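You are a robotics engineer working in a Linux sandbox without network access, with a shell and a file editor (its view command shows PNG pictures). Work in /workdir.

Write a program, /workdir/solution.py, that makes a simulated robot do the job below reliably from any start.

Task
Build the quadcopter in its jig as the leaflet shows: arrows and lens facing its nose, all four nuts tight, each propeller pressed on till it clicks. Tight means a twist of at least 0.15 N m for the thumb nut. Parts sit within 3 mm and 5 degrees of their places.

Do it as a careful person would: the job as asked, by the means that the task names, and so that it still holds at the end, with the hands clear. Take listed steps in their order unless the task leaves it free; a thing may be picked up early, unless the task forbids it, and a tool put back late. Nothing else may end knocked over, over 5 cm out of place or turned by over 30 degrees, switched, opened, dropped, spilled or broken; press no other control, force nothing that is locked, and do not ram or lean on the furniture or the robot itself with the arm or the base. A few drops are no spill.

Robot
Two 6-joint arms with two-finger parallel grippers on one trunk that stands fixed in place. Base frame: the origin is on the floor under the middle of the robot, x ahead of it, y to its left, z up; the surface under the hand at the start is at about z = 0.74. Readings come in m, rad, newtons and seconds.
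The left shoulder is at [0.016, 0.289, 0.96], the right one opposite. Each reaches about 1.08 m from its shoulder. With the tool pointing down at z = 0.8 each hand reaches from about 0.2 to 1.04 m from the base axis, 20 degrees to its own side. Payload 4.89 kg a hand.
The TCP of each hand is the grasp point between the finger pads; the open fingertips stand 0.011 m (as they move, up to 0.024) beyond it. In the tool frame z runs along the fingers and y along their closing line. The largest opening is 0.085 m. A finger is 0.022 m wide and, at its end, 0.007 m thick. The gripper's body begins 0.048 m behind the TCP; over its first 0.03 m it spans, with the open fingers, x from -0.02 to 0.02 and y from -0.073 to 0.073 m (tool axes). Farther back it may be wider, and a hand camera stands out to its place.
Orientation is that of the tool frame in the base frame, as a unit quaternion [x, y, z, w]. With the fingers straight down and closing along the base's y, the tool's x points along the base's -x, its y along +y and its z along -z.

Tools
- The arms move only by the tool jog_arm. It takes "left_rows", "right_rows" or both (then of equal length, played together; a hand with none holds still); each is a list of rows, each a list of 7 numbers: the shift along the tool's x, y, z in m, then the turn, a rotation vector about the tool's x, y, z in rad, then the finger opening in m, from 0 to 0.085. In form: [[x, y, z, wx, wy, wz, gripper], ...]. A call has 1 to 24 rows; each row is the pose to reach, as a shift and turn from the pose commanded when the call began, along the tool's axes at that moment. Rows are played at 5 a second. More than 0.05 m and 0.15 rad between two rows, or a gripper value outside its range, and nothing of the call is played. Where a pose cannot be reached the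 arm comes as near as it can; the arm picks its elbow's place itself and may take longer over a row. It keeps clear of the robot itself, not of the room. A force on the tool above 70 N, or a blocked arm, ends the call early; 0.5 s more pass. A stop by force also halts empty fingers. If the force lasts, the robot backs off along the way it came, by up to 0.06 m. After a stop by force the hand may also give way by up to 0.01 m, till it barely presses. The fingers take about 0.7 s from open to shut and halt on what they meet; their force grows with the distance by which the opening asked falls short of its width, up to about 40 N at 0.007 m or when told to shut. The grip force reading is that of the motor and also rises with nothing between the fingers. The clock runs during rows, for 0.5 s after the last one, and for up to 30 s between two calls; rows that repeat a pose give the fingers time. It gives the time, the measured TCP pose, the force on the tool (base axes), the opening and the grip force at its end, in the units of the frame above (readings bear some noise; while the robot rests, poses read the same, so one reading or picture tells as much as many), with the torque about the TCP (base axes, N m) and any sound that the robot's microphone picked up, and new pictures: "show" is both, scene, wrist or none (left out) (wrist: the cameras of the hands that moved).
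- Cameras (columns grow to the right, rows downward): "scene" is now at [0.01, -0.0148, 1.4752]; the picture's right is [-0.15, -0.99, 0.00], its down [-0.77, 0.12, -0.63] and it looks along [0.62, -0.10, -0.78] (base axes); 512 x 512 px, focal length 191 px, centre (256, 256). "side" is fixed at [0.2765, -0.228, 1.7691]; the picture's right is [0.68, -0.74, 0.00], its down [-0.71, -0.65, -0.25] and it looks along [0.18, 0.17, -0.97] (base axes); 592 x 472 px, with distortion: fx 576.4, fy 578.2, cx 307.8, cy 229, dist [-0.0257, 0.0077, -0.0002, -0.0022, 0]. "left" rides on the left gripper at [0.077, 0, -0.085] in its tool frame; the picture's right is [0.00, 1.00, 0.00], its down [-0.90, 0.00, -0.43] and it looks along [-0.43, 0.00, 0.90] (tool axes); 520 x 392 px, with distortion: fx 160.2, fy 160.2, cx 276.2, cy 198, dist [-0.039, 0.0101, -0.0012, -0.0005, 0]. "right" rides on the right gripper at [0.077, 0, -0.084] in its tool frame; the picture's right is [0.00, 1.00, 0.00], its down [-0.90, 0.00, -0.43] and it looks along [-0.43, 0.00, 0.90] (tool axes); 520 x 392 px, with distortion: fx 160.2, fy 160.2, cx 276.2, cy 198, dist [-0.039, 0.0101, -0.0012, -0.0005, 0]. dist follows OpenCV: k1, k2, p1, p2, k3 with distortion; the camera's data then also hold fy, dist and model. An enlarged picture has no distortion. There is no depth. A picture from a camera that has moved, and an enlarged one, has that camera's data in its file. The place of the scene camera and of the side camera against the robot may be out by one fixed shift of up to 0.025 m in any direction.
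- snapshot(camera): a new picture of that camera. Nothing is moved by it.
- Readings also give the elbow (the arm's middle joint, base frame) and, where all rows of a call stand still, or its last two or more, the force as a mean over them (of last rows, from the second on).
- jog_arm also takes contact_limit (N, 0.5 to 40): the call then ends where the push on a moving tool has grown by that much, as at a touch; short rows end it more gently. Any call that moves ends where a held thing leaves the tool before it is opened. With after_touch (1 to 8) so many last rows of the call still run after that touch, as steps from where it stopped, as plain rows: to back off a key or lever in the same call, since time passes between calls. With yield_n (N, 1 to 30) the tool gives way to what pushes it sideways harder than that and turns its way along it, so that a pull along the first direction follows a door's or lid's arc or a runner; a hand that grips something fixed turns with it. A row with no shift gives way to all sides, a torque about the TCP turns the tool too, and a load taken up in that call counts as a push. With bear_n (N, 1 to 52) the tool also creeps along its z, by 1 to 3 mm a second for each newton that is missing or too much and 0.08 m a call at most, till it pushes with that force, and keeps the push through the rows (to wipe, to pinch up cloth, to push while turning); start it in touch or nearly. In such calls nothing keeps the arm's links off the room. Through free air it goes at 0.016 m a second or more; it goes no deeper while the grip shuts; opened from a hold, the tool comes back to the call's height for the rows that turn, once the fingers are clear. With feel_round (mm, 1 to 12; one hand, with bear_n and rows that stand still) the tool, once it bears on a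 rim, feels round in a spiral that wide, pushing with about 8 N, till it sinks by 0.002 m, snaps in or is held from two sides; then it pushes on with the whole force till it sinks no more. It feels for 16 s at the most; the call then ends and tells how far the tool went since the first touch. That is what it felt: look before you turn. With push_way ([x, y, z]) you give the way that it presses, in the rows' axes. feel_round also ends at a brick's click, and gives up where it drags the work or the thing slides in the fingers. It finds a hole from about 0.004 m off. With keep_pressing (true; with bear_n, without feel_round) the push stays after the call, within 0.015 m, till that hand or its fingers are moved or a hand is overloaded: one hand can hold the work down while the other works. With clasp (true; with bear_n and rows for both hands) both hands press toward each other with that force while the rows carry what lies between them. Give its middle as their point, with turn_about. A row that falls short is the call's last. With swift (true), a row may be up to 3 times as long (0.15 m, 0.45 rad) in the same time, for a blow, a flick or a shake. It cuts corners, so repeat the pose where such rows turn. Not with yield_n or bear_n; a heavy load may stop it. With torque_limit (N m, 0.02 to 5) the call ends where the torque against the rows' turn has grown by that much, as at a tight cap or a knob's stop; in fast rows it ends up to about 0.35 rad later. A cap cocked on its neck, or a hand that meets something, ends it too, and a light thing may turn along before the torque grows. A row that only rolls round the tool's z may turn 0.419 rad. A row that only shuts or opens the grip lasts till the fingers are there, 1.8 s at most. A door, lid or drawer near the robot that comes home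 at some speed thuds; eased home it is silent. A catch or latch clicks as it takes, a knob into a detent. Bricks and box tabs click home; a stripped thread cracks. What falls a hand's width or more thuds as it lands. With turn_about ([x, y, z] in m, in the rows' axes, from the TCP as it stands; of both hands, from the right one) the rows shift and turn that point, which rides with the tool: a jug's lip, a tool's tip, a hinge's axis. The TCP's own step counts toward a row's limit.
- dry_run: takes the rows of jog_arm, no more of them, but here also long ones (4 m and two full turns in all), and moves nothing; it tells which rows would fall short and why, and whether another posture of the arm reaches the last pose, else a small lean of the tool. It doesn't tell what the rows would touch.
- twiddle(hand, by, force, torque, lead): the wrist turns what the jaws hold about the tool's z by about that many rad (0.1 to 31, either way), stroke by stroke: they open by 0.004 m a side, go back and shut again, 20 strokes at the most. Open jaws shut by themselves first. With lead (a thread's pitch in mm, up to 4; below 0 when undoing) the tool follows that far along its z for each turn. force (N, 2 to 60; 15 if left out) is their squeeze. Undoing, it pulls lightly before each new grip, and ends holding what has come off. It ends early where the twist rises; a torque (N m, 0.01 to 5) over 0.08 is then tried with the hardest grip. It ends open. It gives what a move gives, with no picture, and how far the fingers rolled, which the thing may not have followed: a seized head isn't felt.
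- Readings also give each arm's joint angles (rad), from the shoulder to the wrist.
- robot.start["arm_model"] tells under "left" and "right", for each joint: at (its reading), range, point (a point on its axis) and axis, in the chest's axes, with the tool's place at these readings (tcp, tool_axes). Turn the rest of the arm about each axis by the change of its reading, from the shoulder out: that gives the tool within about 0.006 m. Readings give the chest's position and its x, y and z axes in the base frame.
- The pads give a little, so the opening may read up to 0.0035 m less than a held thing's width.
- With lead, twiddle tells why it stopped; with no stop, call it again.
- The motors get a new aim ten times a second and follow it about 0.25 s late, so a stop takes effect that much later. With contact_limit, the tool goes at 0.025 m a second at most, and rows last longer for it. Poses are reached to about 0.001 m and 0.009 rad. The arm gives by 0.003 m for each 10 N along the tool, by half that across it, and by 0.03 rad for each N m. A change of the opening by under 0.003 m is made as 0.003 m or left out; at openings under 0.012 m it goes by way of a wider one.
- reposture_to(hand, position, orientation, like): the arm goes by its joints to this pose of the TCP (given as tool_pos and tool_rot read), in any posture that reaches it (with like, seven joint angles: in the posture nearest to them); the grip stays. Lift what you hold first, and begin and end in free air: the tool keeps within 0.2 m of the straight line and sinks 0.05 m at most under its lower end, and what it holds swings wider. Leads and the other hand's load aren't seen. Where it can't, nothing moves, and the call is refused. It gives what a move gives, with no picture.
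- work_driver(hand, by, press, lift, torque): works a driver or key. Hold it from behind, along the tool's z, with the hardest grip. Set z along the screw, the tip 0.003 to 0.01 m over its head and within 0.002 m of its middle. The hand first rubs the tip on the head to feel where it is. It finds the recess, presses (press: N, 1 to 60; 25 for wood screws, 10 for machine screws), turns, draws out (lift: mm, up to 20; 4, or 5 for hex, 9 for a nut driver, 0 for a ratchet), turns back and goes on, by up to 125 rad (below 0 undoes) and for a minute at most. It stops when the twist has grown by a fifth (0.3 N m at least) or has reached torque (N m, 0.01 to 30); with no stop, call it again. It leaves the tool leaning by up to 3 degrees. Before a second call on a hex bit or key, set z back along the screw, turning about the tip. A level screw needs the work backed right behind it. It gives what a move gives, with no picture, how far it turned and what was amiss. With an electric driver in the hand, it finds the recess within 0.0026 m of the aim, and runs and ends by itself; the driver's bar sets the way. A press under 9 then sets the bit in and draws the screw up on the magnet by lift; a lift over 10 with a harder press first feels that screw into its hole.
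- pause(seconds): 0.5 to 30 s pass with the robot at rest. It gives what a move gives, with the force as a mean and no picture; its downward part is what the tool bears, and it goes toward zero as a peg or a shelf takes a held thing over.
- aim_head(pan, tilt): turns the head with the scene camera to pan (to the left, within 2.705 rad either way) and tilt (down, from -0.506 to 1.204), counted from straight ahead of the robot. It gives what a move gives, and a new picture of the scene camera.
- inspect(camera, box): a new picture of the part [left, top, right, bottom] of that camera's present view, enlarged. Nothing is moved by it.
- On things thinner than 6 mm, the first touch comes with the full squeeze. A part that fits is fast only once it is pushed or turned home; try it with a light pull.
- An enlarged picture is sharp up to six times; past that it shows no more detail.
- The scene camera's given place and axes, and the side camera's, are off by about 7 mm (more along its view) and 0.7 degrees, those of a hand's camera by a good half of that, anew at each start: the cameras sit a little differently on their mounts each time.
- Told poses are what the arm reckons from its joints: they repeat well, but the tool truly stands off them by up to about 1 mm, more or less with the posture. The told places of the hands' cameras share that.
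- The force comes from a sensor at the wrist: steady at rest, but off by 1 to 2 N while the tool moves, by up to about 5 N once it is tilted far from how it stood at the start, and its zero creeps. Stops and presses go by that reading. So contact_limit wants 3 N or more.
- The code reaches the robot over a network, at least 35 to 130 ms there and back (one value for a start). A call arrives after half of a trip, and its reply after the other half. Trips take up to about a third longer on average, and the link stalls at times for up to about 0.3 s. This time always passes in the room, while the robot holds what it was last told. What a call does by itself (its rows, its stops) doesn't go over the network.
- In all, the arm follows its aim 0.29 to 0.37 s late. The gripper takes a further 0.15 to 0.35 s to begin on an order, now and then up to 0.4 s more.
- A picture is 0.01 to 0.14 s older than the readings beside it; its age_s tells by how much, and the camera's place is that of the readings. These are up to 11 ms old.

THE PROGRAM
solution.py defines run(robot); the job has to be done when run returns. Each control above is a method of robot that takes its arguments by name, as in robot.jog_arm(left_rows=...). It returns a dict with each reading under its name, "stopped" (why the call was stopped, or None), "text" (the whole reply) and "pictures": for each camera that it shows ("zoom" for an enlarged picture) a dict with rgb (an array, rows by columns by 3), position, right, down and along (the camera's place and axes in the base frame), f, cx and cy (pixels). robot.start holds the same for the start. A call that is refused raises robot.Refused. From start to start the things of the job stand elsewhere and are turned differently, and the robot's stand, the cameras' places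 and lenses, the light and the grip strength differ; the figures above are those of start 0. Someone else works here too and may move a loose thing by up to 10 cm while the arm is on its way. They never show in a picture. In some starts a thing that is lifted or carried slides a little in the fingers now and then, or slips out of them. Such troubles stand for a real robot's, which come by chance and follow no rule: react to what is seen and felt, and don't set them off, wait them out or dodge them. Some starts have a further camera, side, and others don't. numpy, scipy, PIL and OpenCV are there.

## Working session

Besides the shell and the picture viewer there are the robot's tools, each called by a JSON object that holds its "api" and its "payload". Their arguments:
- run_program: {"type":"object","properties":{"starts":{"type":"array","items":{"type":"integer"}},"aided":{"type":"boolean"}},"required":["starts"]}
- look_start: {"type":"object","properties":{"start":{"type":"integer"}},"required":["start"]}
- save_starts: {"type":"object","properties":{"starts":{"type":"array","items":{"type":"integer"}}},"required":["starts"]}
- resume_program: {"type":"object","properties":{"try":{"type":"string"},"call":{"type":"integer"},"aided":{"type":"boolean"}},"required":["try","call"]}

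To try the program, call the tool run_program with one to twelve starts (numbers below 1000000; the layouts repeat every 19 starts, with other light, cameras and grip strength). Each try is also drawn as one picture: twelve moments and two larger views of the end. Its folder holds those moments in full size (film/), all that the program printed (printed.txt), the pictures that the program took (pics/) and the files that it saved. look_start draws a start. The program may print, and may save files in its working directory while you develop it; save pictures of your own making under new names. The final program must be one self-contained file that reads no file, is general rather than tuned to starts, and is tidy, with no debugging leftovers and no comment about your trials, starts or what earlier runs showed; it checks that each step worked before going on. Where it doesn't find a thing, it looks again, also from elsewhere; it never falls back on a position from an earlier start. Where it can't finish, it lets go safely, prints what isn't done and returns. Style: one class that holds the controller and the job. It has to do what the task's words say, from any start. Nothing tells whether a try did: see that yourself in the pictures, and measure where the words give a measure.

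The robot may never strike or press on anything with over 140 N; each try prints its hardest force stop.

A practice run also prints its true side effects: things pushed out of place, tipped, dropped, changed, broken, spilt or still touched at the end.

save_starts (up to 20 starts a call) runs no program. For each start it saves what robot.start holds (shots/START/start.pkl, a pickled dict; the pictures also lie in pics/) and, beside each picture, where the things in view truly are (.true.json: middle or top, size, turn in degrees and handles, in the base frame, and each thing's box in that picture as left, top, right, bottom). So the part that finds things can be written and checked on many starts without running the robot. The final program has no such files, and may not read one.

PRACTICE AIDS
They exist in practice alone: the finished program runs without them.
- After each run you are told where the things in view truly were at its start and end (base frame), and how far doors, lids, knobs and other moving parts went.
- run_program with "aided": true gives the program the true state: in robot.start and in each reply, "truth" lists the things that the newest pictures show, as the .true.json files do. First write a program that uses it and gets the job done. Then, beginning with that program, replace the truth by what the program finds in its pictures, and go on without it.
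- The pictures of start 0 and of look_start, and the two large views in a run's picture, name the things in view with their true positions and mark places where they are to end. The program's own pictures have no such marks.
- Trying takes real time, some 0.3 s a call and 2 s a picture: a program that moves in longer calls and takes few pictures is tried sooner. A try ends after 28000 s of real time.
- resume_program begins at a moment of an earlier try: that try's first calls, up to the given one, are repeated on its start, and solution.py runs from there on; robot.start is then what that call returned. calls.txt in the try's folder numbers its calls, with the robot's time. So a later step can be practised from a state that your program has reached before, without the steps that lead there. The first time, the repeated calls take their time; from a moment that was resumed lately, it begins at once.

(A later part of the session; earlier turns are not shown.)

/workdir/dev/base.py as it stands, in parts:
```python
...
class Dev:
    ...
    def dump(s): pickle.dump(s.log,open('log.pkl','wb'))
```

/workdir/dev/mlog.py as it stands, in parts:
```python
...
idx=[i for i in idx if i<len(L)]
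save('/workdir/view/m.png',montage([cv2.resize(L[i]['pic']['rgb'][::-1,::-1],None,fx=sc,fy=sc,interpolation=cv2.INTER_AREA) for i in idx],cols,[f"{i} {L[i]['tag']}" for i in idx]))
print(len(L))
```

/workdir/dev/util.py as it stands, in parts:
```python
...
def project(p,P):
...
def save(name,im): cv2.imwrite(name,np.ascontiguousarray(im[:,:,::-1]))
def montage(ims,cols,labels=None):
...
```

```bash
cd /workdir
cat > dev/cal0.py <<'EOF'
import sys;sys.path.insert(0,'/workdir/dev')
from util import *
from scipy.spatial.transform import Rotation as Rot
from scipy.optimize import least_squares
L=pickle.load(open('runs/004_start0/log.pkl','rb'))
def corr(p,c):
    q=dict(p);R=np.stack([p['right'],p['down'],p['along']],1)
    q['position']=p['position']+R@c[:3];R=R@Rot.from_rotvec(c[3:6]).as_matrix()
    q['right'],q['down'],q['along']=R.T
    return q
def ray(p,uv):
    return p['right']*(uv[0]-p['cx'])/p['f']+p['down']*(uv[1]-p['cy'])/p['f']+p['along']
if __name__=='__main__':
  out={}
  for hand,ids in (('right',range(0,11)),('left',range(40,48))):
    obs=[]
    for i in ids:
        p=L[i]['pic'];im=p['rgb'].astype(float)
        u0=project(p,[0.531,-0.12,0.765])
        m=(im.min(2)>160).astype(np.uint8)
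        n,lab,st,ce=cv2.connectedComponentsWithStats(m)
        sc=p['f']/((np.array([0.531,-0.12,0.765])-p['position'])@p['along'])*1e-3
        c=[(np.linalg.norm(ce[k]-u0),k) for k in range(1,n) if 25<st[k,4]/sc**2<110]
        if c and i not in(7,9,47): obs.append((i,0,ce[min(c)[1]]+.5))
        if i in (7,8,9,46,47): continue
        m=((im[...,0]-im[...,2]>70)&(im[...,1]>0.55*im[...,0])&(im[...,0]>190)).astype(np.uint8)
        n,lab,st,ce=cv2.connectedComponentsWithStats(m)
        u0=project(p,[0.46,-0.12,0.77])
        c=[(np.linalg.norm(ce[k]-u0),k) for k in range(1,n) if 100<st[k,4]/sc**2<400]
        if c: obs.append((i,1,ce[min(c)[1]]+.5))
    def res(x):
        return np.concatenate([project(corr(L[i]['pic'],x),x[6+3*j:9+3*j])-uv for i,j,uv in obs]+[x[:3]/0.004,x[3:6]/0.007])
    r=least_squares(res,np.r_[np.zeros(6),0.531,-.12,.765,.46,-.12,.77],loss='soft_l1')
    print(hand,np.round(r.x*1e3,1),np.round(r.fun[:-6],1))
    out[hand]=r.x[:6]
  pickle.dump(out,open('dev/cal0.pkl','wb'))
EOF
python3 dev/cal0.py
```

```text
right [ 3.000e+00  3.300e+00  2.000e-01 -1.200e+00 -3.100e+00 -1.800e+00
  5.424e+02 -1.198e+02  7.679e+02  4.678e+02 -1.191e+02  7.760e+02] [ 0.4 -0.2  1.4  1.3 -0.4 -0.5 -0.  -0.4 -0.3  0.5 -0.3  0.3  0.1  0.1
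 -0.3  0.3 -0.1 -0.2  0.2  2.7 -2.4 -0.3  2.9 -8.7 -1.3  0.5  0.6 -4.
 -0.1 -0.  -0.  -0.3  0.3  0.4]
left [-1.100e+00  9.000e-01  1.600e+00 -8.000e-01 -6.000e-01  2.000e-01
  5.427e+02 -1.192e+02  7.668e+02  4.672e+02 -1.195e+02  7.797e+02] [-0.4 -0.3 -0.3 -0.   0.8  1.  -0.2 -0.1 -0.2 -1.   0.3  0.  -0.1  0.1
 -0.   0.3  0.3  0.1]
```

```bash
cd /workdir && cat > dev/r0.py <<'EOF'
import sys;sys.path.insert(0,'/workdir/dev')
from cal0 import *
C=pickle.load(open('dev/cal0.pkl','rb'))
def pic(i): return corr(L[i]['pic'],C[L[i]['hand']])
def plane(p,o,a,b,ha,hb,res,step=5):
    # picture right = a, picture up = b (mm ticks)
    o,a,b=map(np.array,(o,a,b))
    us=np.arange(-ha,ha,res)+res/2;vs=np.arange(hb,-hb,-res)-res/2
    U,V=np.meshgrid(us,vs)
    uv=project(p,o+(U[...,None]*a+V[...,None]*b)*1e-3).astype(np.float32)
    im=cv2.remap(p['rgb'],uv[...,0]-.5,uv[...,1]-.5,cv2.INTER_CUBIC)
    im=(255*(im/255.)**0.7).astype(np.uint8)
    ov=im.copy()
    for u in np.arange(-(ha//step)*step,ha,step):
        x=int((u+ha)/res);cv2.line(ov,(x,0),(x,im.shape[0]),(255,0,255) if u%(2*step)==0 else (0,255,255),1)
    for v in np.arange(-(hb//step)*step,hb,step):
        y=int((hb-v)/res);cv2.line(ov,(0,y),(im.shape[1],y),(255,0,255) if v%(2*step)==0 else (0,255,255),1)
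    im=cv2.addWeighted(im,.75,ov,.25,0)
    for u in np.arange(-(ha//(2*step))*2*step,ha,2*step): cv2.putText(im,'%d'%u,(int((u+ha)/res)-8,im.shape[0]-4),0,0.35,(255,255,0),1)
    for v in np.arange(-(hb//(2*step))*2*step,hb,2*step): cv2.putText(im,'%d'%v,(2,int((hb-v)/res)+4),0,0.35,(255,255,0),1)
    return im
if __name__=='__main__':
    o=[0.51,-0.12,0.767];X,Y,Z=np.eye(3)
    ims=[plane(pic(40),o,-Y,X,65,65,0.17),plane(pic(5),o,-Y,X,65,65,0.17),
         plane(pic(8),o-0.029*X,-Y,Z,65,65,0.17),plane(pic(7),o-0.029*Y,X,Z,65,65,0.17)]
    save('view/m.png',montage(ims,2))
EOF
python3 dev/r0.py
```

```text
(no output)
```

View /workdir/view/m.png

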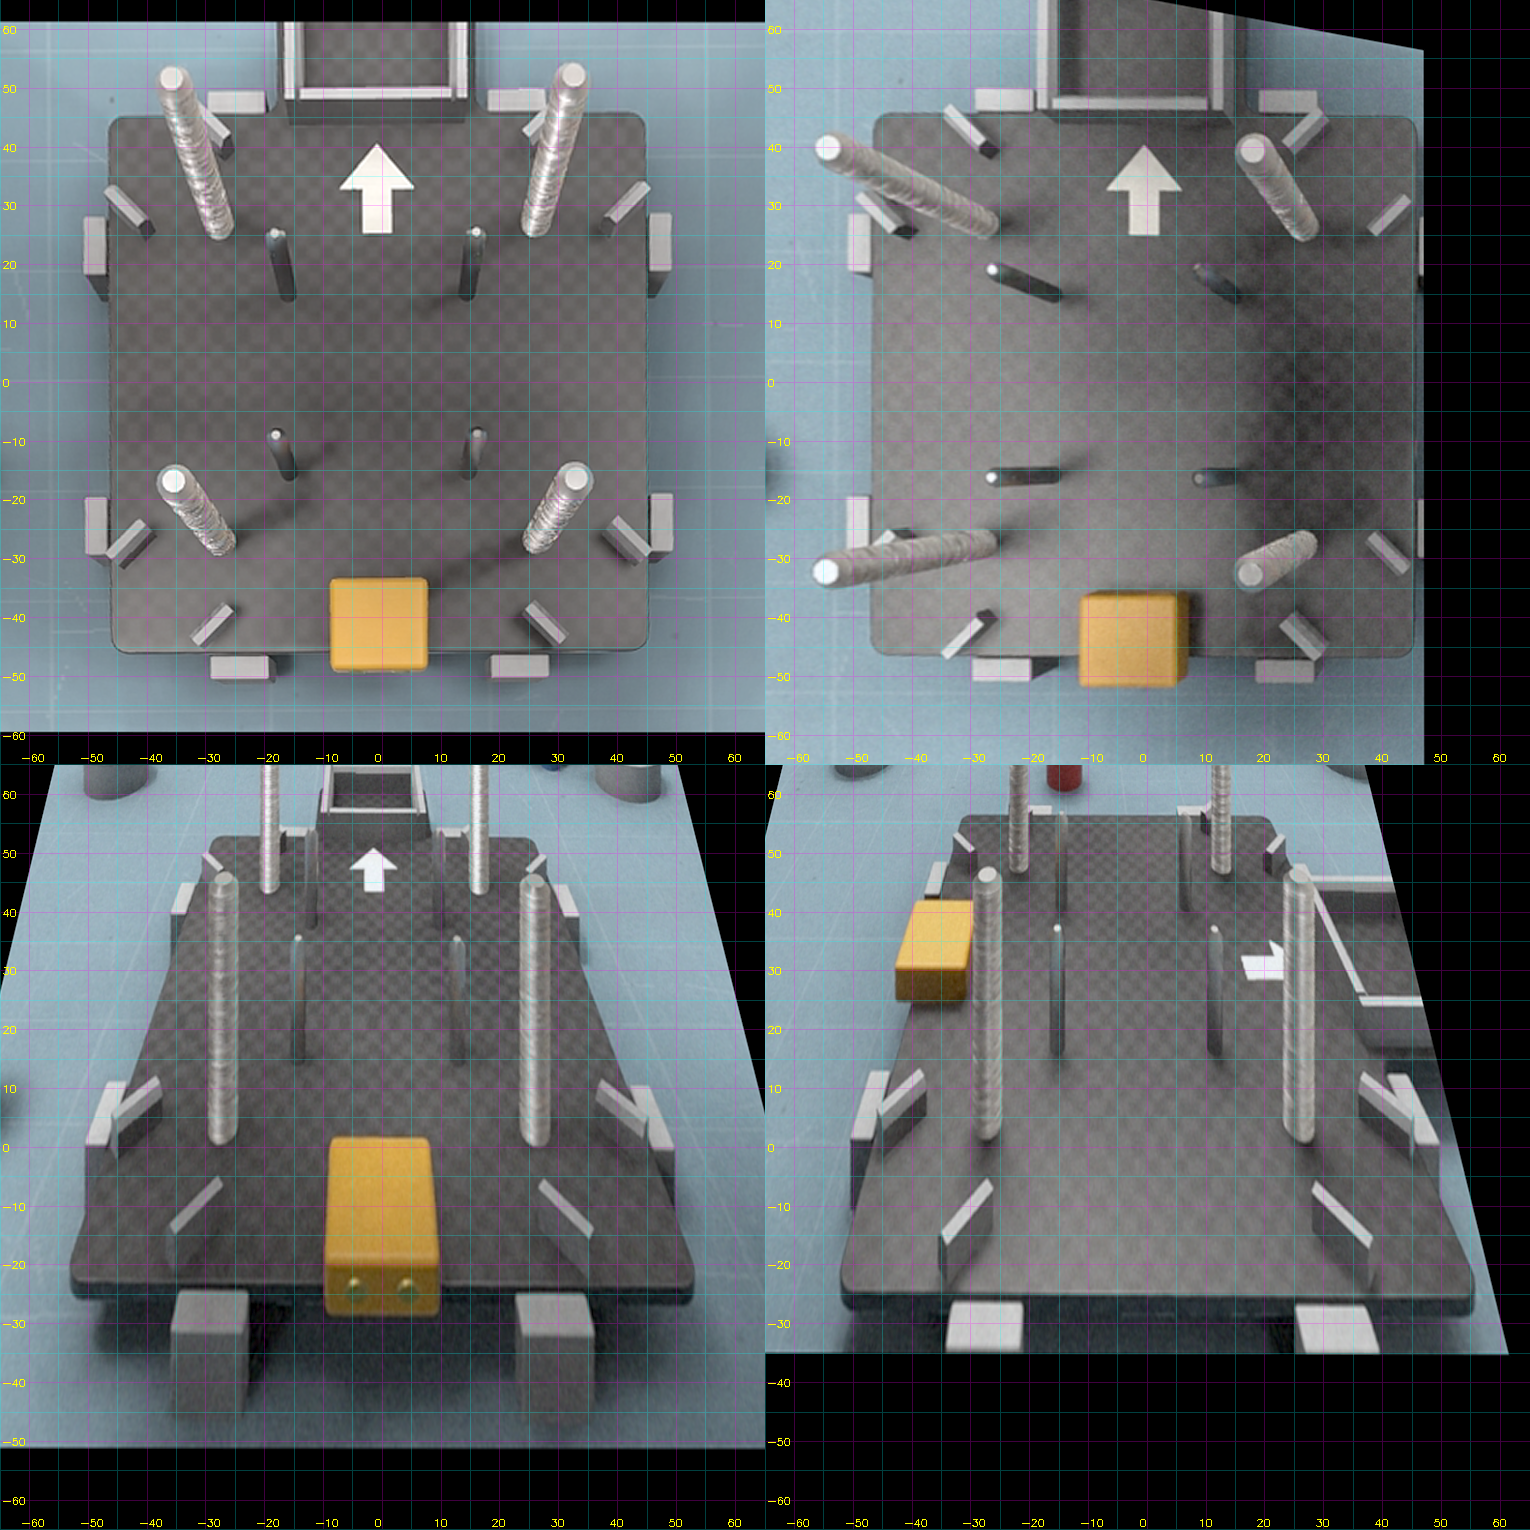

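```bash
mkdir -p /workdir/src && cd /workdir && cat > src/a_geom.py <<'EOF'
"""Builds the trainer quadcopter in its jig, in the order of the leaflet.

Parts are found by colour, then measured by fitting small solid models to the
edges in enlarged hand-camera pictures. Lengths are metres, except in the
models of the parts, which are drawn in millimetres.
"""
import itertools

import cv2
import numpy as np
from scipy.spatial.transform import Rotation

MM = 1e-3
X, Y, Z = np.eye(3)
DOWN = np.diag([-1.0, 1.0, -1.0])


# ---------------------------------------------------------------- poses

def turn(vector):
    return Rotation.from_rotvec(vector).as_matrix()


def rotvec(matrix):
    return Rotation.from_matrix(matrix).as_rotvec()


def unit(vector):
    return vector / np.maximum(np.linalg.norm(vector, axis=-1, keepdims=True), 1e-12)


def angle_between(a, b):
    return float(np.arccos(np.clip(unit(a) @ unit(b), -1, 1)))


def wrap(angle):
    return (angle + np.pi) % (2 * np.pi) - np.pi


class Pose:
    """A rigid placement: position p and rotation matrix R."""

    def __init__(self, p=(0, 0, 0), R=None):
        self.p = np.array(p, float)
        self.R = np.eye(3) if R is None else np.array(R, float)

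    def __matmul__(self, other):
        return Pose(self.p + self.R @ other.p, self.R @ other.R)

    def __call__(self, points):
        return np.asarray(points, float) @ self.R.T + self.p

    def inv(self):
        return Pose(-self.R.T @ self.p, self.R.T)

    def shifted(self, shift):
        return Pose(self.p + shift, self.R)

    def nudged(self, step):
        """Shifted by step[:3] and turned about its own origin by step[3:]."""
        return Pose(self.p + step[:3], turn(step[3:]) @ self.R)

    def gap(self, other):
        """Distance and angle to another pose."""
        return np.linalg.norm(other.p - self.p), np.linalg.norm(rotvec(other.R @ self.R.T))

    @property
    def yaw(self):
        return float(np.arctan2(self.R[1, 0], self.R[0, 0]))


def upright(p, yaw=0.0):
    return Pose(p, turn(Z * yaw))


def pointing_down(p, yaw=0.0):
    return Pose(p, turn(Z * yaw) @ DOWN)


# ---------------------------------------------------------------- solid models

def circle(radius, x=0.0, y=0.0, sides=24):
    a = np.arange(sides) * 2 * np.pi / sides
    radius = radius * 2 / (1 + np.cos(np.pi / sides))
    return np.stack([x + radius * np.cos(a), y + radius * np.sin(a)], 1)


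def oblong(length, width, x=0.0, y=0.0, corner=0.0):
    points = []
    for k, (sx, sy) in enumerate([(1, 1), (-1, 1), (-1, -1), (1, -1)]):
        a = (k + np.linspace(0, 1, 4 if corner else 1)) * np.pi / 2
        points.append(np.stack([x + sx * (length / 2 - corner) + corner * np.cos(a),
                                y + sy * (width / 2 - corner) + corner * np.sin(a)], 1))
    return np.concatenate(points)


def arrow(tail, neck, tip, shaft, head):
    half = [(tail, -shaft / 2), (neck, -shaft / 2), (neck, -head / 2)]
    return np.array(half + [(tip, 0)] + [(x, -y) for x, y in half[::-1]], float)


class Solid:
    """A convex prism or frustum between two heights. With z0 == z1 it is a flat mark."""

    def __init__(self, outline, z0, z1, paint, top=None, place=None, edges="tsb"):
        place = place or Pose()
        top = outline if top is None else top
        self.low = place(np.c_[outline, np.full(len(outline), z0)] * MM)
        self.high = place(np.c_[top, np.full(len(top), z1)] * MM)
        self.axis = place.R[:, 2]
        self.paint, self.edges, self.flat = paint, edges, z0 == z1
        self.corners = self.high if self.flat else np.concatenate([self.low, self.high])
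        if not self.flat:
            self.sides = unit(np.cross(np.roll(self.low, -1, 0) - self.low, self.high - self.low))
            self.normals = np.concatenate([self.sides, [self.axis, -self.axis]])
            self.levels = np.einsum("ij,ij->i", self.normals, np.concatenate([self.low, self.high[:1], self.low[:1]]))

    def segments(self):
        """Start, end and the normals of the two faces that meet, for each edge."""
        up = np.tile(self.axis, (len(self.high), 1))
        if self.flat:
            return [(self.high, np.roll(self.high, -1, 0), up, up)]
        rings = {"t": (self.high, np.roll(self.high, -1, 0), up, self.sides),
                 "b": (self.low, np.roll(self.low, -1, 0), -up, self.sides),
                 "s": (self.low, self.high, np.roll(self.sides, 1, 0), self.sides)}
        return [rings[key] for key in self.edges]

    def hides(self, points, eye):
        """Which points have this solid between them and the eye."""
        start = points @ self.normals.T - self.levels + 0.08 * MM
        rate = (eye - points) @ self.normals.T
        rate = np.where(np.abs(rate) < 1e-9, 1e-9, rate)
        cut = -start / rate
        enter = np.maximum(np.where(rate < 0, cut, 0).max(1), 0)
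        return enter < np.where(rate > 0, cut, 1).min(1)


class Model:
    """A set of solids, with sample points along the edges that a picture may show."""

    def __init__(self, solids, spacing=1.0):
        self.solids = solids
        self.bodies = [s for s in solids if not s.flat]
        self.corners = np.concatenate([s.corners for s in solids])
        rows = []
        for index, solid in enumerate(solids):
            for a, b, n1, n2 in solid.segments():
                counts = np.maximum(1, np.round(np.linalg.norm(b - a, axis=1) / (spacing * MM) + 0.013)).astype(int)
                edge = np.repeat(np.arange(len(a)), counts)
                along = np.concatenate([(np.arange(n) + 0.5) / n for n in counts])[:, None]
                rows.append((a[edge] + along * (b - a)[edge], unit(b - a)[edge], n1[edge], n2[edge],
                             np.full(len(edge), index)))
        self.points, self.tangents, self.n1, self.n2, self.owner = (np.concatenate(c) for c in zip(*rows))
        bend = np.einsum("ij,ij->i", self.n1, self.n2)
        self.sharp = (bend < 0.75) | np.array([s.flat for s in solids])[self.owner]

    def hidden(self, points, eye):
        covered = np.zeros(len(points), bool)
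        for solid in self.bodies:
            covered |= solid.hides(points, eye)
        return covered

    def visible(self, eye):
        """Indices of the edge samples seen from a point in the model's frame."""
        sight = unit(eye - self.points)
        a, b = np.einsum("ij,ij->i", sight, self.n1), np.einsum("ij,ij->i", sight, self.n2)
        seen = np.flatnonzero(np.where(self.sharp, np.maximum(a, b) > 0.1, a * b < 0))
        return seen[~self.hidden(self.points[seen], eye)]


# ---------------------------------------------------------------- pictures

class View:
    """An undistorted picture with the pose of its camera (x right, y down, z along)."""

    def __init__(self, picture, mount=None):
        axes = np.stack([picture["right"], picture["down"], picture["along"]], 1)
        self.told = Pose(picture["position"], Rotation.from_matrix(axes).as_matrix())
        self.camera = self.told @ (mount or Pose())
        self.f = float(picture["f"])
        self.centre = np.array([picture["cx"], picture["cy"]], float) - 0.5
        self.rgb = np.asarray(picture["rgb"])
        self.size = np.array(self.rgb.shape[1::-1])
        self.tone = cv2.GaussianBlur(np.sqrt(self.rgb.astype(np.float32) / 255), (0, 0), 0.9)
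        self.blockers = []

    def pixels(self, points):
        local = (np.asarray(points) - self.camera.p) @ self.camera.R
        return self.f * local[..., :2] / np.maximum(local[..., 2:], 1e-3) + self.centre

    def rays(self, pixels):
        flat = (np.asarray(pixels, float) - self.centre) / self.f
        return unit(np.concatenate([flat, np.ones_like(flat[..., :1])], -1) @ self.camera.R.T)

    def on_level(self, pixels, height):
        rays = self.rays(pixels)
        return self.camera.p + rays * ((height - self.camera.p[2]) / rays[..., 2:])

    def scale(self, point):
        """Pixels to a metre at that point."""
        return self.f / ((point - self.camera.p) @ self.camera.R[:, 2])

    def inside(self, pixels, margin=0):
        return np.all((pixels >= margin) & (pixels <= self.size - 1 - margin), -1)

    def blocked(self, points):
        covered = np.zeros(len(points), bool)
        for model, pose in self.blockers:
            back = pose.inv()
            covered |= model.hidden(back(points), back(self.camera.p))
        return covered


def sample(image, pixels):
    pixels = pixels.astype(np.float32)
    return cv2.remap(image, pixels[..., 0], pixels[..., 1], cv2.INTER_LINEAR, borderMode=cv2.BORDER_REPLICATE)


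class EdgeSearch:
    """The strength of the picture's edges across each visible edge sample of a model."""

    def __init__(self, view, model, pose, reach):
        self.view = view
        index = model.visible(pose.inv()(view.camera.p))
        points = pose(model.points[index])
        keep = view.inside(view.pixels(points), 3) & ~view.blocked(points)
        self.index, self.points = index[keep], points[keep]
        self.count = len(self.index)
        if not self.count:
            return
        self.pixels = view.pixels(self.points)
        along = unit(view.pixels(self.points + 1e-4 * model.tangents[self.index] @ pose.R.T) - self.pixels)
        self.across = along[:, ::-1] * [1, -1]
        self.gain = np.stack([np.einsum("ij,ij->i", view.pixels(self.points + 1e-5 * e) - self.pixels, self.across)
                              for e in (X, Y, Z)], 1) / 1e-5
        self.scale = view.scale(pose.p)
        half = int(np.ceil(reach * self.scale)) + 2
        steps = np.arange(-half - 1, half + 2)
        line = self.pixels[:, None] + steps[None, :, None] * self.across[:, None]
        profile = sum(sample(view.tone, line + k * along[:, None]) for k in (-1.5, 0, 1.5)) / 3
        slope = np.linalg.norm(profile[:, 2:] - profile[:, :-2], axis=2)
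        before, here, after = slope[:, :-2], slope[:, 1:-1], slope[:, 2:]
        self.offsets = steps[2:-2] + np.clip((after - before) / (2 * np.maximum(2 * here - before - after, 1e-6)), -0.5, 0.5)
        noise = max(0.012, 1.5 * float(np.median(slope)))
        self.peaks = np.where((here >= before) & (here > after), here ** 2 / (here ** 2 + (2 * noise) ** 2), 0)
        self.pull = self.peaks * np.sqrt(here)

    def match(self, expected, spread):
        """The likeliest edge near each expected offset: its offset and its weight."""
        spread = max(spread * self.scale, 0.8)
        near = np.exp(-0.5 * ((self.offsets - expected[:, None]) / spread) ** 2)
        best = np.arange(self.count), np.argmax(self.pull * near, 1)
        return self.offsets[best], self.peaks[best] * near[best]

    def pose_jacobian(self, origin):
        return np.c_[self.gain, np.cross(self.points - origin, self.gain)]
EOF
cat > dev/meas.py <<'EOF'
import sys;sys.path.insert(0,'/workdir/dev');sys.path.insert(0,'/workdir/src')
from util import *
from a_geom import *
np.set_printoptions(linewidth=200,precision=2,suppress=True)
def overlay(v,model,pose,gam=0.7):
    im=(255*(v.rgb/255.)**gam).astype(np.uint8).copy()
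    e=EdgeSearch(v,model,pose,0.001)
    if e.count:
        o,w=e.match(np.zeros(e.count),0.0002)
        for p,ww in zip(e.pixels,w):
            cv2.circle(im,(int(round(p[0]*16)),int(round(p[1]*16))),12,(0,255,0) if ww>.3 else (255,0,255),-1,cv2.LINE_AA,4)
    return im[::-1,::-1].copy()
def fitall(groups,build,par,free,mounts,fit_mount=False,sched=(2,1.5,1,.6,.4,.3,.2,.2),perview=0,ps=1.0,poseprior=None):
    """groups: list of dict(pose, hand, views)"""
    par=dict(par);hands=list(mounts)
    nv=sum(len(g['views']) for g in groups)
    n=6*len(groups)+6*len(hands)+len(free)+(3*nv if perview else 0)
    for g in groups:
        for v in g['views']:
            if not hasattr(v,'off'): v.off=np.zeros(3)
    for sp in sched:
        sp*=MM
        m=build(**par);D=[]
        for k in free:
            q=dict(par);q[k]+=1e-3;D.append((build(**q).points-m.points)/1e-3)
        E=[];iv=0
        for gi,g in enumerate(groups):
            for v in g['views']:
                v.camera=(v.told@mounts[g['hand']]).shifted(v.off)
                e=EdgeSearch(v,m,g['pose'],2.5*sp)
                if e.count:
                    J=np.zeros((e.count,n));J[:,6*gi:6*gi+6]=e.pose_jacobian(g['pose'].p)
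                    o=6*len(groups)+6*hands.index(g['hand'])
                    if fit_mount:
                        Jc=-e.pose_jacobian(v.camera.p);J[:,o:o+3]=Jc[:,:3]@v.told.R;J[:,o+3:o+6]=Jc[:,3:]@v.told.R
                    o=6*len(groups)+6*len(hands)
                    for j,d in enumerate(D): J[:,o+j]=np.einsum('ij,ij->i',e.gain,d[e.index]@g['pose'].R.T)
                    if perview: J[:,o+len(free)+3*iv:o+len(free)+3*iv+3]=-e.gain
                    E.append((e,J))
                iv+=1
        pr=np.r_[np.tile(poseprior if poseprior is not None else [.003]*3+[.02]*3,len(groups)),np.tile([.003]*3+[.01]*3,len(hands)),np.full(len(free),ps)]
        cur=np.zeros(n)
        if perview:
            pr=np.r_[pr,np.full(3*nv,perview)];cur[-3*nv:]=np.concatenate([v.off for g in groups for v in g['views']])
        x=np.zeros(n)
        for it in range(5):
            A=np.diag(1/pr**2);b=-cur/pr**2;ss=0;sw=0;cnt=0
            for e,J in E:
                o,w=e.match(J@x,sp);A+=J.T@(J*w[:,None])/4;b+=J.T@(w*o)/4
                ss+=(w*((o-J@x)/e.scale)**2).sum();sw+=w.sum();cnt+=e.count
            x=np.linalg.solve(A,b)
        for gi,g in enumerate(groups): g['pose']=g['pose'].nudged(x[6*gi:6*gi+6])
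        for hi,h in enumerate(hands): mounts[h]=mounts[h].nudged(x[6*len(groups)+6*hi:][:6])
        o=6*len(groups)+6*len(hands)
        for j,k in enumerate(free): par[k]+=x[o+j]
        if perview:
            for iv,v in enumerate(v for g in groups for v in g['views']): v.off=v.off+x[o+len(free)+3*iv:][:3]
    print('rms mm %.3f  support %.2f'%(np.sqrt(ss/sw)*1e3,sw/cnt),{k:round(float(par[k]),2) for k in free})
    for g in groups: print(' pose',g['pose'].p*1e3,np.degrees(rotvec(g['pose'].R)))
    return par
EOF
cat > dev/m_frame.py <<'EOF'
from meas import *
L=pickle.load(open('runs/004_start0/log.pkl','rb'));C=pickle.load(open('dev/cal0.pkl','rb'))
mounts={h:Pose(c[:3],turn(c[3:])) for h,c in C.items()}
def frame(pw,pt,px,pr,ph,ptr,nx,nr,nh,a0,a1,a2,aw,ah,xx,xl,xw,xh,cx,cl,cw,ch,ct,bx,by,bl,bw,bh,ex,er,eh):
    S=[Solid(oblong(pw,pw,corner=3),-pt,0,'dark',edges='tb'),Solid(arrow(a0,a1,a2,aw,ah),0,0,'white'),
       Solid(oblong(xl,xw,xx,corner=0.8),0,xh,'orange',edges='t'),
       Solid(oblong(cl,cw,cx),0,ch,'grey',edges='t'),Solid(oblong(cl-2*ct,cw-2*ct,cx),ch,ch,'dark')]
    for k in range(4):
        P=upright([0,0,0],k*np.pi/2)
        S+=[Solid(circle(pr,px,px,16),0,ph-1,'steel',place=P,edges='s'),Solid(circle(ptr,px,px,16),ph,ph,'steel',place=P),
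            Solid(circle(nr,nx,nx,12),0,nh-2,'steel',place=P,edges='s'),Solid(circle(.55,nx,nx,8),nh,nh,'steel',place=P),
            Solid(oblong(bl,bw,bx,by),-15,bh,'grey',place=P,edges='t'),Solid(oblong(bl,bw,bx,-by),-15,bh,'grey',place=P,edges='t'),
            Solid(circle(er,ex,ex),-15,eh,'grey',place=P,edges='t')]
    return Model(S,1.5)
par=dict(pw=90,pt=3,px=26,pr=2.5,ph=44,ptr=1.5,nx=15.25,nr=1.25,nh=22,a0=25,a1=32.5,a2=40,aw=5,ah=12.5,xx=-42,xl=16,xw=16,xh=8,cx=55,cl=22,cw=29,ch=8,ct=1.6,bx=47.5,by=23.5,bl=4,bw=10,bh=0,ex=92,er=10,eh=-3)
G=[dict(pose=Pose([.51,-.119,.769]),hand='right',views=[View(L[i]['pic']) for i in range(11)]),dict(pose=Pose([.51,-.119,.769]),hand='left',views=[View(L[i]['pic']) for i in range(40,48)])]
fitall(G,frame,par,[],mounts,True,sched=(1.5,1,1,.6))
par=fitall(G,frame,par,list(par),mounts,True,sched=(1,1,.6,.6,.4,.3,.3))
for h,m in mounts.items(): print(h,m.p*1e3,rotvec(m.R)*1e3)
par=fitall(G,frame,par,list(par),mounts,True,sched=(.4,.3,.3,.2,.15,.15),perview=0.0003)
for h,m in mounts.items(): print(h,m.p*1e3,rotvec(m.R)*1e3)
for g in G: print(np.array([v.off for v in g['views']]).T*1e3)
m=frame(**par)
save('view/m.png',montage([overlay(G[a]['views'][b],m,G[a]['pose']) for a,b in((0,1),(0,7),(0,8),(0,10),(1,3),(1,2))],3))
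pickle.dump((mounts,par),open('dev/cal1.pkl','wb'))
EOF
python3 dev/m_frame.py
```

```text
rms mm 0.350  support 0.61 {}
 pose [ 509.39 -119.73  768.62] [ 0.3   0.08 -0.21]
 pose [ 509.84 -119.59  767.38] [ 0.13 -0.03 -0.08]Traceback (most recent call last):
  File "/workdir/dev/m_frame.py", line 18, in <module>
    par=fitall(G,frame,par,list(par),mounts,True,sched=(1,1,.6,.6,.4,.3,.3))
  File "/workdir/dev/meas.py", line 25, in fitall
    q=dict(par);q[k]+=1e-3;D.append((build(**q).points-m.points)/1e-3)
                                     ~~~~~~~~~~~~~~~~~^~~~~~~~~
ValueError: operands could not be broadcast together with shapes (3603,3) (3605,3) 
```

View /workdir/view/m.png

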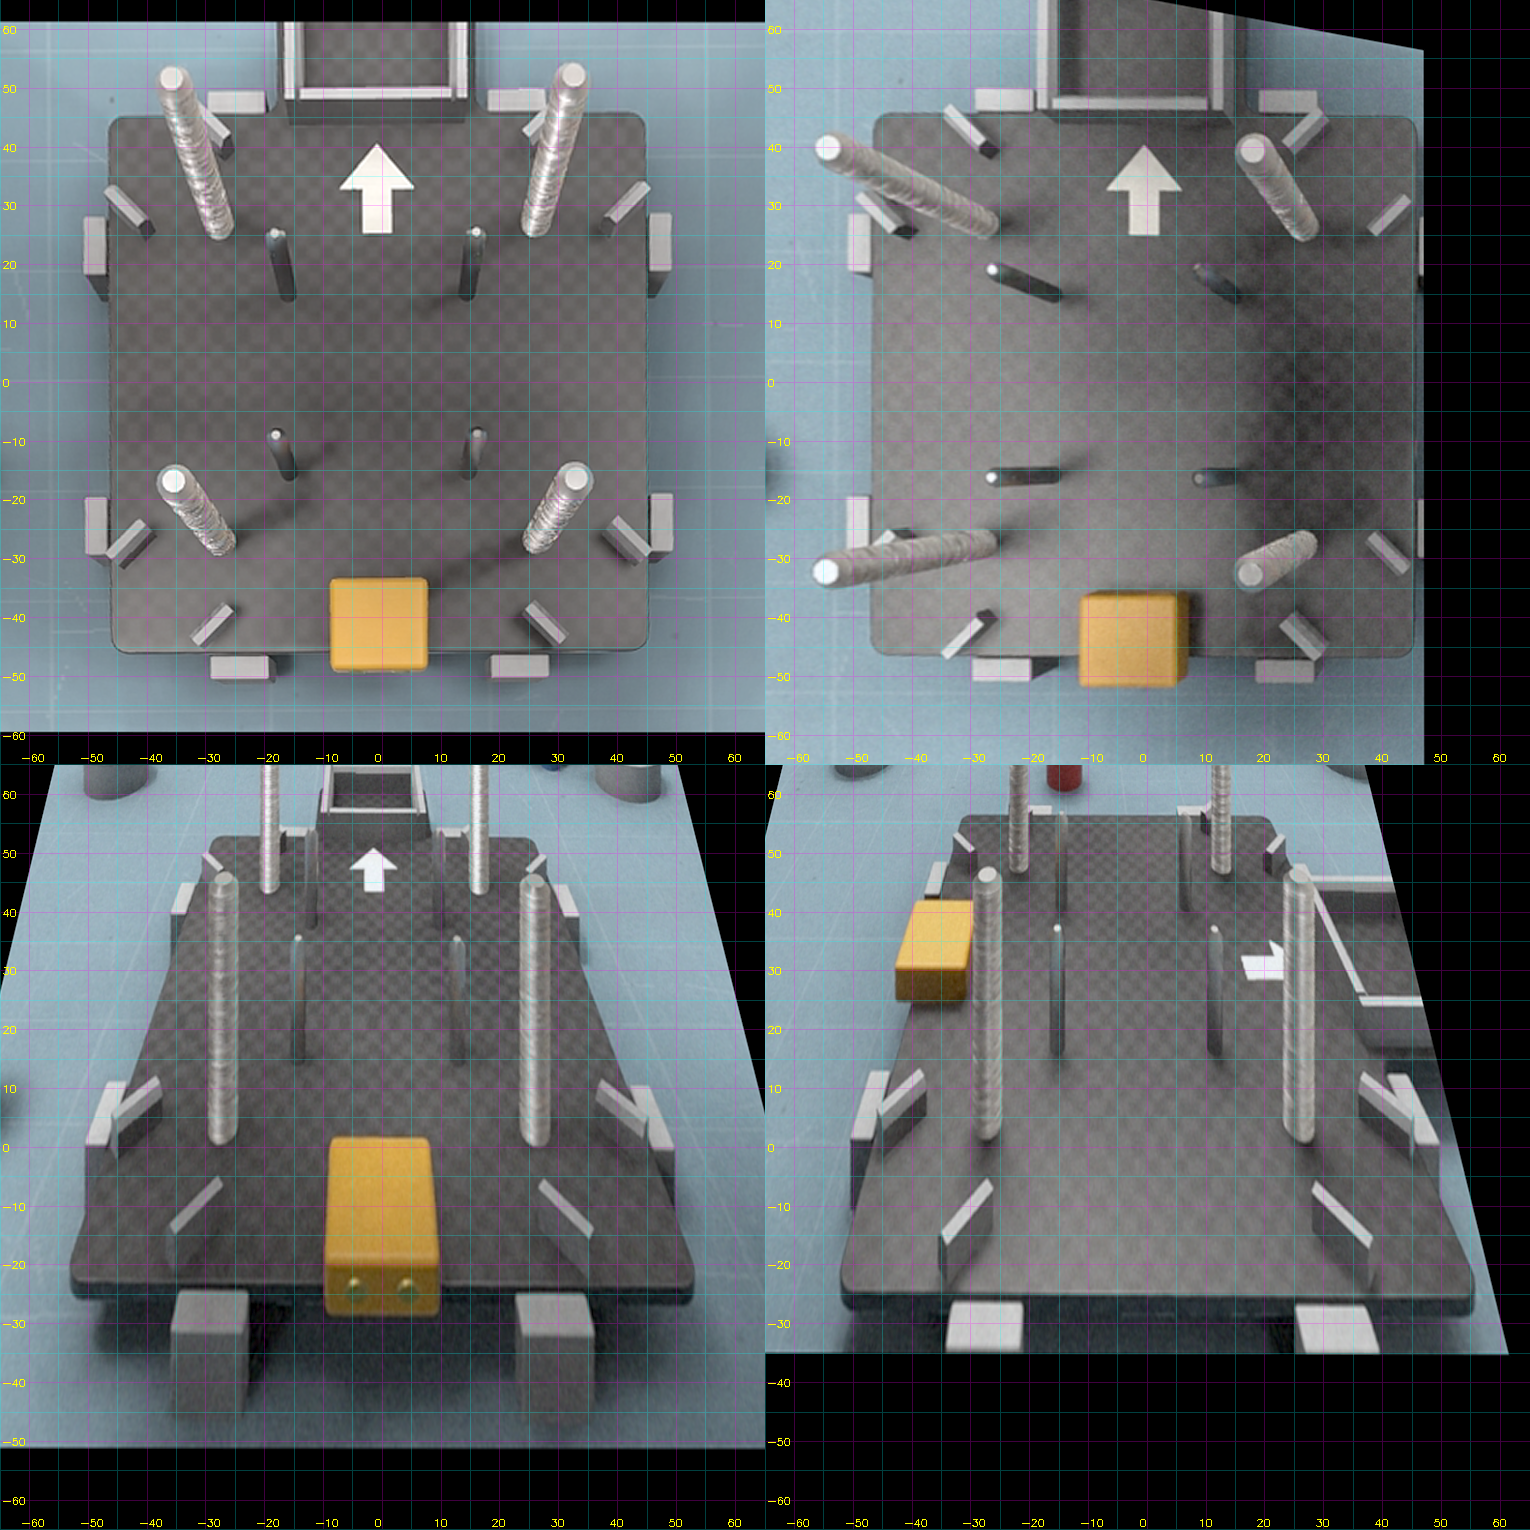

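```bash
cd /workdir && sed -i 's/q\[k\]+=1e-3;D.append((build(\*\*q).points-m.points)\/1e-3)/q[k]+=1e-7;D.append((build(**q).points-m.points)\/1e-7)/' dev/meas.py && time python3 dev/m_frame.py
```

```text
rms mm 0.350  support 0.61 {}
 pose [ 509.39 -119.73  768.62] [ 0.3   0.08 -0.21]
 pose [ 509.84 -119.59  767.38] [ 0.13 -0.03 -0.08]
rms mm 0.163  support 0.52 {'pw': 91.9, 'pt': 0.08, 'px': 26.98, 'pr': 2.52, 'ph': 43.27, 'ptr': 1.5, 'nx': 15.23, 'nr': 1.48, 'nh': 22.94, 'a0': 25.42, 'a1': 32.91, 'a2': 40.72, 'aw': 5.03, 'ah': 13.36, 'xx': -42.02, 'xl': 14.68, 'xw': 15.67, 'xh': 7.52, 'cx': 55.09, 'cl': 22.31, 'cw': 29.93, 'ch': 8.05, 'ct': 1.78, 'bx': 48.4, 'by': 23.98, 'bl': 3.76, 'bw': 9.86, 'bh': -0.61, 'ex': 91.94, 'er': 10.97, 'eh': -0.18}
 pose [ 509.64 -119.7   768.  ] [ 0.27  0.09 -0.32]
 pose [ 510.12 -119.56  766.69] [0.11 0.02 0.04]
right [ 2.44  3.43 -0.07] [-0.72 -1.15 -0.02]
left [-1.89  0.58  1.26] [-2.9   1.8   6.56]
rms mm 0.109  support 0.47 {'pw': 91.85, 'pt': 0.11, 'px': 26.98, 'pr': 2.51, 'ph': 43.41, 'ptr': 1.51, 'nx': 15.24, 'nr': 1.48, 'nh': 23.04, 'a0': 25.42, 'a1': 32.92, 'a2': 40.72, 'aw': 5.03, 'ah': 13.32, 'xx': -42.03, 'xl': 14.68, 'xw': 15.69, 'xh': 7.62, 'cx': 55.06, 'cl': 22.2, 'cw': 29.98, 'ch': 8.06, 'ct': 1.78, 'bx': 48.43, 'by': 23.99, 'bl': 3.77, 'bw': 9.87, 'bh': -0.59, 'ex': 91.96, 'er': 10.99, 'eh': -0.19}
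 pose [ 509.67 -119.74  768.06] [ 0.21  0.1  -0.2 ]
 pose [ 510.14 -119.57  766.83] [0.11 0.03 0.03]
right [ 2.14  3.63 -0.17] [ 0.03  0.6  -1.97]
left [-1.86  1.    1.04] [-1.3   1.59  6.7 ]
[[-0.01 -0.26 -0.05  0.13 -0.14  0.1   0.14 -0.19 -0.03  0.19  0.12]
 [ 0.08 -0.06 -0.21 -0.11  0.03 -0.08  0.1   0.23 -0.02  0.22 -0.18]
 [ 0.08 -0.04  0.02  0.11 -0.09 -0.16  0.1  -0.51  0.22  0.38 -0.12]]
[[-0.02  0.1   0.12 -0.19  0.    0.    0.07 -0.09]
 [-0.15 -0.05 -0.02  0.06  0.04 -0.   -0.01  0.12]
 [-0.    0.03  0.03 -0.07 -0.03 -0.15  0.14  0.06]]
real	0m6.334s
user	0m8.341s
sys	0m0.155s
```

View /workdir/view/m.png

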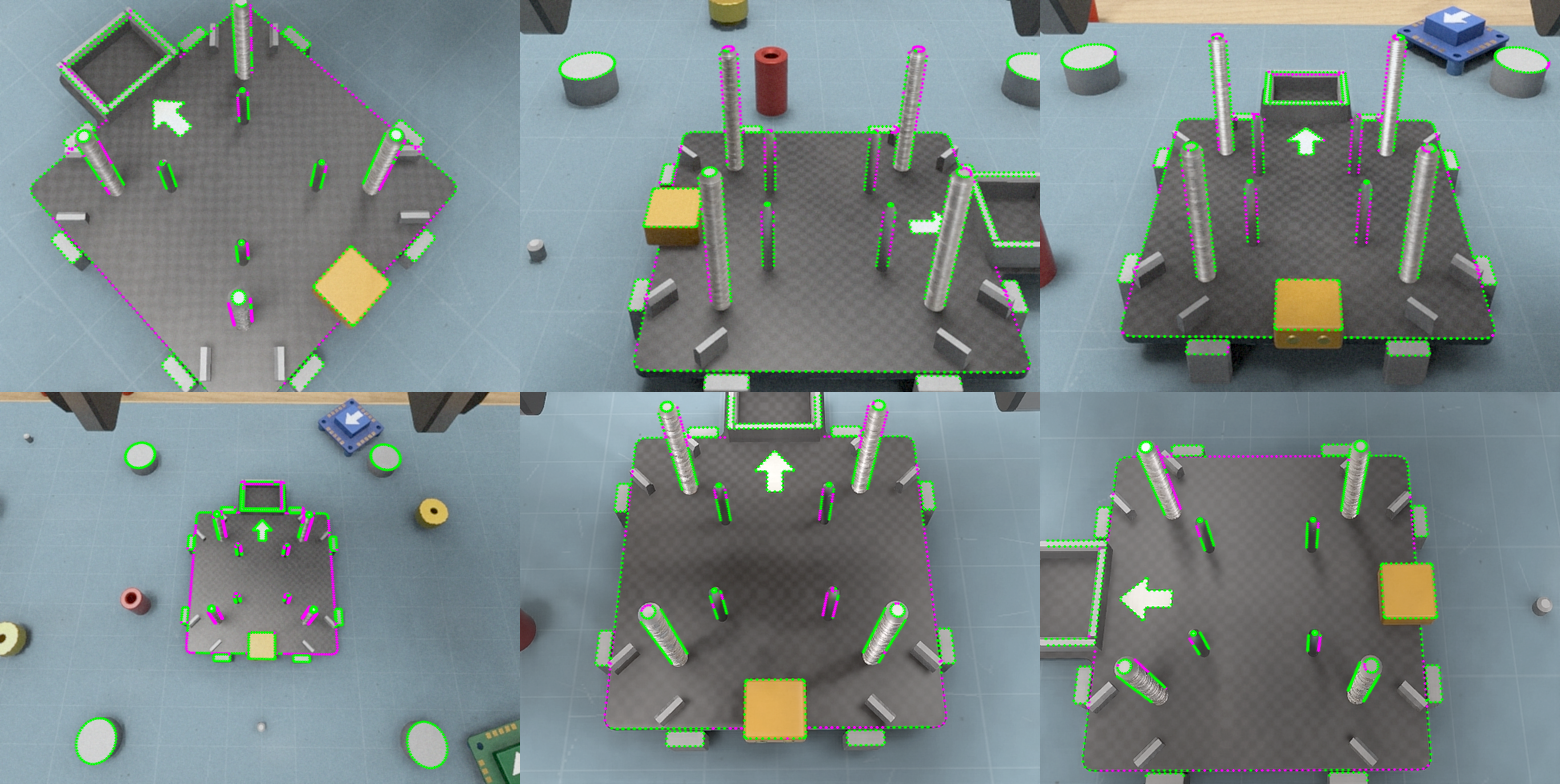

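```bash
cd /workdir
cat > dev/m_parts.py <<'EOF'
from meas import *
L=pickle.load(open('runs/004_start0/log.pkl','rb'));L3=pickle.load(open('runs/003_start0/log.pkl','rb'));mounts,_=pickle.load(open('dev/cal1.pkl','rb'))
ims=[]
def go(name,build,par,pose,hand,ids,ids3=(),show=(0,1,2),fixed=(),prior=None):
    print(name)
    G=[dict(pose=pose,hand=hand,views=[View(L[i]['pic']) for i in ids]+[View(L3[i]['pic']) for i in ids3])]
    free=[k for k in par if k not in fixed]
    pp=prior or [.003,.003,.001,1e-3,1e-3,.03]
    fitall(G,build,par,[],mounts,sched=(1.5,1,1),poseprior=pp)
    par=fitall(G,build,par,free,mounts,sched=(1,1,.8,.6,.6,.4,.3,.3,.2,.2),perview=0.0002,ps=.5,poseprior=pp)
    m=build(**par)
    for k in show: ims.append(overlay(G[0]['views'][k],m,G[0]['pose'])[40:360,100:420])
def board(w,z0,z1,bw,h,hr,lr,a0,a1,a2,aw,ah,hx):
    S=[Solid(oblong(w,w,corner=2.5),z0,z1,'g'),Solid(oblong(bw,bw,corner=.5),z1,h,'g',edges='t'),Solid(arrow(a0,a1,a2,aw,ah),h,h,'white')]
    for sx,sy in itertools.product((1,-1),repeat=2): S+=[Solid(circle(hr,sx*hx,sy*hx,12),z1,z1,'dark'),Solid(circle(lr,sx*hx,sy*hx,12),0,z0,'blue',edges='sb')]
    return Model(S)
go('esc',board,dict(w=41,z0=6,z1=7.6,bw=21,h=15,hr=1.8,lr=3,a0=-8,a1=0,a2=8.5,aw=5.5,ah=14,hx=15.25),upright([.407,-.262,.7545],np.radians(17)),'right',range(11,15),[13],fixed=['h'],show=(0,1,4))
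go('fc',board,dict(w=38,z0=8,z1=9.6,bw=19,h=17,hr=1.8,lr=3,a0=-7.5,a1=0,a2=7.5,aw=5,ah=13,hx=15.25),upright([.634,-.19,.7545],np.radians(128)),'right',range(31,35),[21],show=(0,1,3),fixed=['h'])
def cam(l,w,h,lr,ll,lz,lr2):
    return Model([Solid(oblong(l,w,corner=1),0,h,'y'),Solid(circle(lr),l/2,l/2+ll,'dark',top=circle(lr2),place=Pose([0,0,lz*MM],turn(Y*np.pi/2)))])
go('cam',cam,dict(l=17,w=24,h=26,lr=7,ll=9,lz=18,lr2=7),upright([.688+.0037,-.388-.003,.7405],np.radians(142)),'right',range(25,31),[17,19],show=(3,4,5),prior=[.003,.003,.001,1e-3,1e-3,.05])
def top(w,t,bw,h,hr,hx,pw):
    S=[Solid(oblong(w,w,corner=6),0,t,'d',edges='t'),Solid(oblong(bw,bw,corner=1),t,h,'p',edges='tb'),Solid(oblong(pw,pw),h,h,'w')]
    for sx,sy in itertools.product((1,-1),repeat=2): S+=[Solid(circle(hr,sx*hx,sy*hx,16),t,t,'dark')]
    return Model(S)
go('top',top,dict(w=72,t=2.5,bw=18,h=11,hr=3,hx=27,pw=13),upright([.605,-.4,.7625]),'right',range(22,25),[16,20],show=(0,1,4),fixed=['h'])
def sleeve(r,h,hr,cr): return Model([Solid(circle(r),0,h,'r'),Solid(circle(hr),h,h,'d')])
go('sleeve',sleeve,dict(r=6.5,h=25,hr=3.9,cr=3),upright([.494,-.04,.7535]),'left',range(48,51),show=(0,1,2))
def nut(r,h,z,cr,hr): return Model([Solid(circle(r),z,h,'r'),Solid(circle(cr),0,z,'r',edges='sb'),Solid(circle(hr),h,h,'d')])
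go('nut',nut,dict(r=9.8,h=14,z=4,cr=7,hr=2.7),upright([.471,.039,.7535]),'left',range(51,55),[30],show=(0,3,4),fixed=['h'])
def arm(x0,w,t,hr,mx,br,mr,mz0,mz1,tr,tz,sr,h,bx,bl,bw,bh):
    return Model([Solid(oblong(mx-x0,w,(mx+x0)/2,corner=1.5),0,t,'d'),Solid(circle(hr,0,0,16),t,t,'d'),Solid(circle(br,mx),0,t,'d'),
      Solid(circle(mr,mx),mz0,mz1,'s',edges='sb'),Solid(circle(mr,mx),mz1,tz,'s',top=circle(tr,mx),edges='tb'),Solid(circle(sr,mx,0,16),tz,h-1,'s',edges='sb'),Solid(circle(1.5,mx,0,12),h,h,'s'),Solid(oblong(bl,bw,bx),0,bh,'w',edges='t')])
go('arm',arm,dict(x0=-8,w=16,t=6,hr=3,mx=92,br=15,mr=14,mz0=11,mz1=23,tr=12,tz=25,sr=2.5,h=33,bx=48,bl=8,bw=16.5,bh=8),upright([.402,.131+.0495,.7615],-np.pi/2),'left',range(55,59),[26,27,28,29],show=(0,5,6))
def hub(r,h,tr,z): return Model([Solid(circle(r),0,z,'o',edges='sb'),Solid(circle(r),z,h,'o',top=circle(tr),edges='ts')])
go('hub',hub,dict(r=8,h=16,tr=6,z=12),upright([.392,-.376,.7625]),'right',range(19,22),[24],show=(0,1,3))
save('view/m.png',montage(ims,6))
EOF
python3 dev/m_parts.py | grep -v '{}' 
```

```text
esc
 pose [ 406.44 -261.42  755.77] [ 0.03  0.1  16.44]
rms mm 0.073  support 0.52 {'w': 41.11, 'z0': 8.69, 'z1': 8.69, 'bw': 21.53, 'hr': 1.91, 'lr': 1.69, 'a0': -8.9, 'a1': -0.11, 'a2': 8.97, 'aw': 5.85, 'ah': 15.26, 'hx': 15.26}
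 pose [ 406.44 -261.39  755.02] [ 0.07  0.17 16.5 ]
fc
 pose [ 633.75 -190.09  754.27] [  0.19   0.01 128.13]
rms mm 0.093  support 0.46 {'w': 38.12, 'z0': 9.04, 'z1': 9.12, 'bw': 19.61, 'hr': 1.91, 'lr': 1.71, 'a0': -8.21, 'a1': -0.21, 'a2': 8.07, 'aw': 5.29, 'ah': 13.95, 'hx': 15.23}
 pose [ 633.73 -190.07  754.65] [  0.04  -0.07 128.1 ]
cam
 pose [ 691.79 -391.09  740.26] [ -1.29   0.5  141.81]
rms mm 0.104  support 0.35 {'l': 17.72, 'w': 23.5, 'h': 24.45, 'lr': 6.95, 'll': 9.06, 'lz': 15.83, 'lr2': 6.25}
 pose [ 691.65 -390.94  741.76] [ -0.53  -0.07 141.68]
top
 pose [ 604.53 -399.7   763.43] [ 0.01 -0.15 -0.22]
rms mm 0.071  support 0.65 {'w': 72.05, 't': 3.25, 'bw': 17.84, 'hr': 2.91, 'hx': 27.01, 'pw': 12.92}
 pose [ 604.54 -399.72  762.81] [ 0.15  0.   -0.21]
sleeve
 pose [494.34 -39.76 753.42] [ 0.09 -0.06  3.08]
rms mm 0.076  support 0.47 {'r': 6.48, 'h': 24.3, 'hr': 2.81, 'cr': 3.0}
 pose [494.31 -39.72 753.84] [ 0.19 -0.11  1.81]
nut
 pose [471.25  39.2  753.85] [ 0.05 -0.02  0.98]
rms mm 0.113  support 0.42 {'r': 9.51, 'z': 4.0, 'cr': 6.25, 'hr': 2.76}
 pose [471.16  39.28 753.94] [0.1  0.02 2.58]
arm
 pose [402.18 180.04 762.  ] [ -0.21  -0.08 -89.98]
rms mm 0.084  support 0.54 {'x0': -7.96, 'w': 16.0, 't': 5.95, 'hr': 3.1, 'mx': 91.57, 'br': 14.99, 'mr': 13.97, 'mz0': 11.34, 'mz1': 23.57, 'tr': 11.9, 'tz': 25.6, 'sr': 2.46, 'h': 33.05, 'bx': 49.77, 'bl': 8.96, 'bw': 16.32, 'bh': 7.76}
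 pose [402.06 179.99 762.28] [  0.19   0.09 -89.94]
hub
 pose [ 391.69 -375.37  763.05] [-0.1  -0.21 -0.3 ]
rms mm 0.074  support 0.45 {'r': 7.48, 'h': 15.43, 'tr': 6.04, 'z': 12.51}
 pose [ 391.58 -375.43  763.39] [-0.16 -0.03 -2.44]
```

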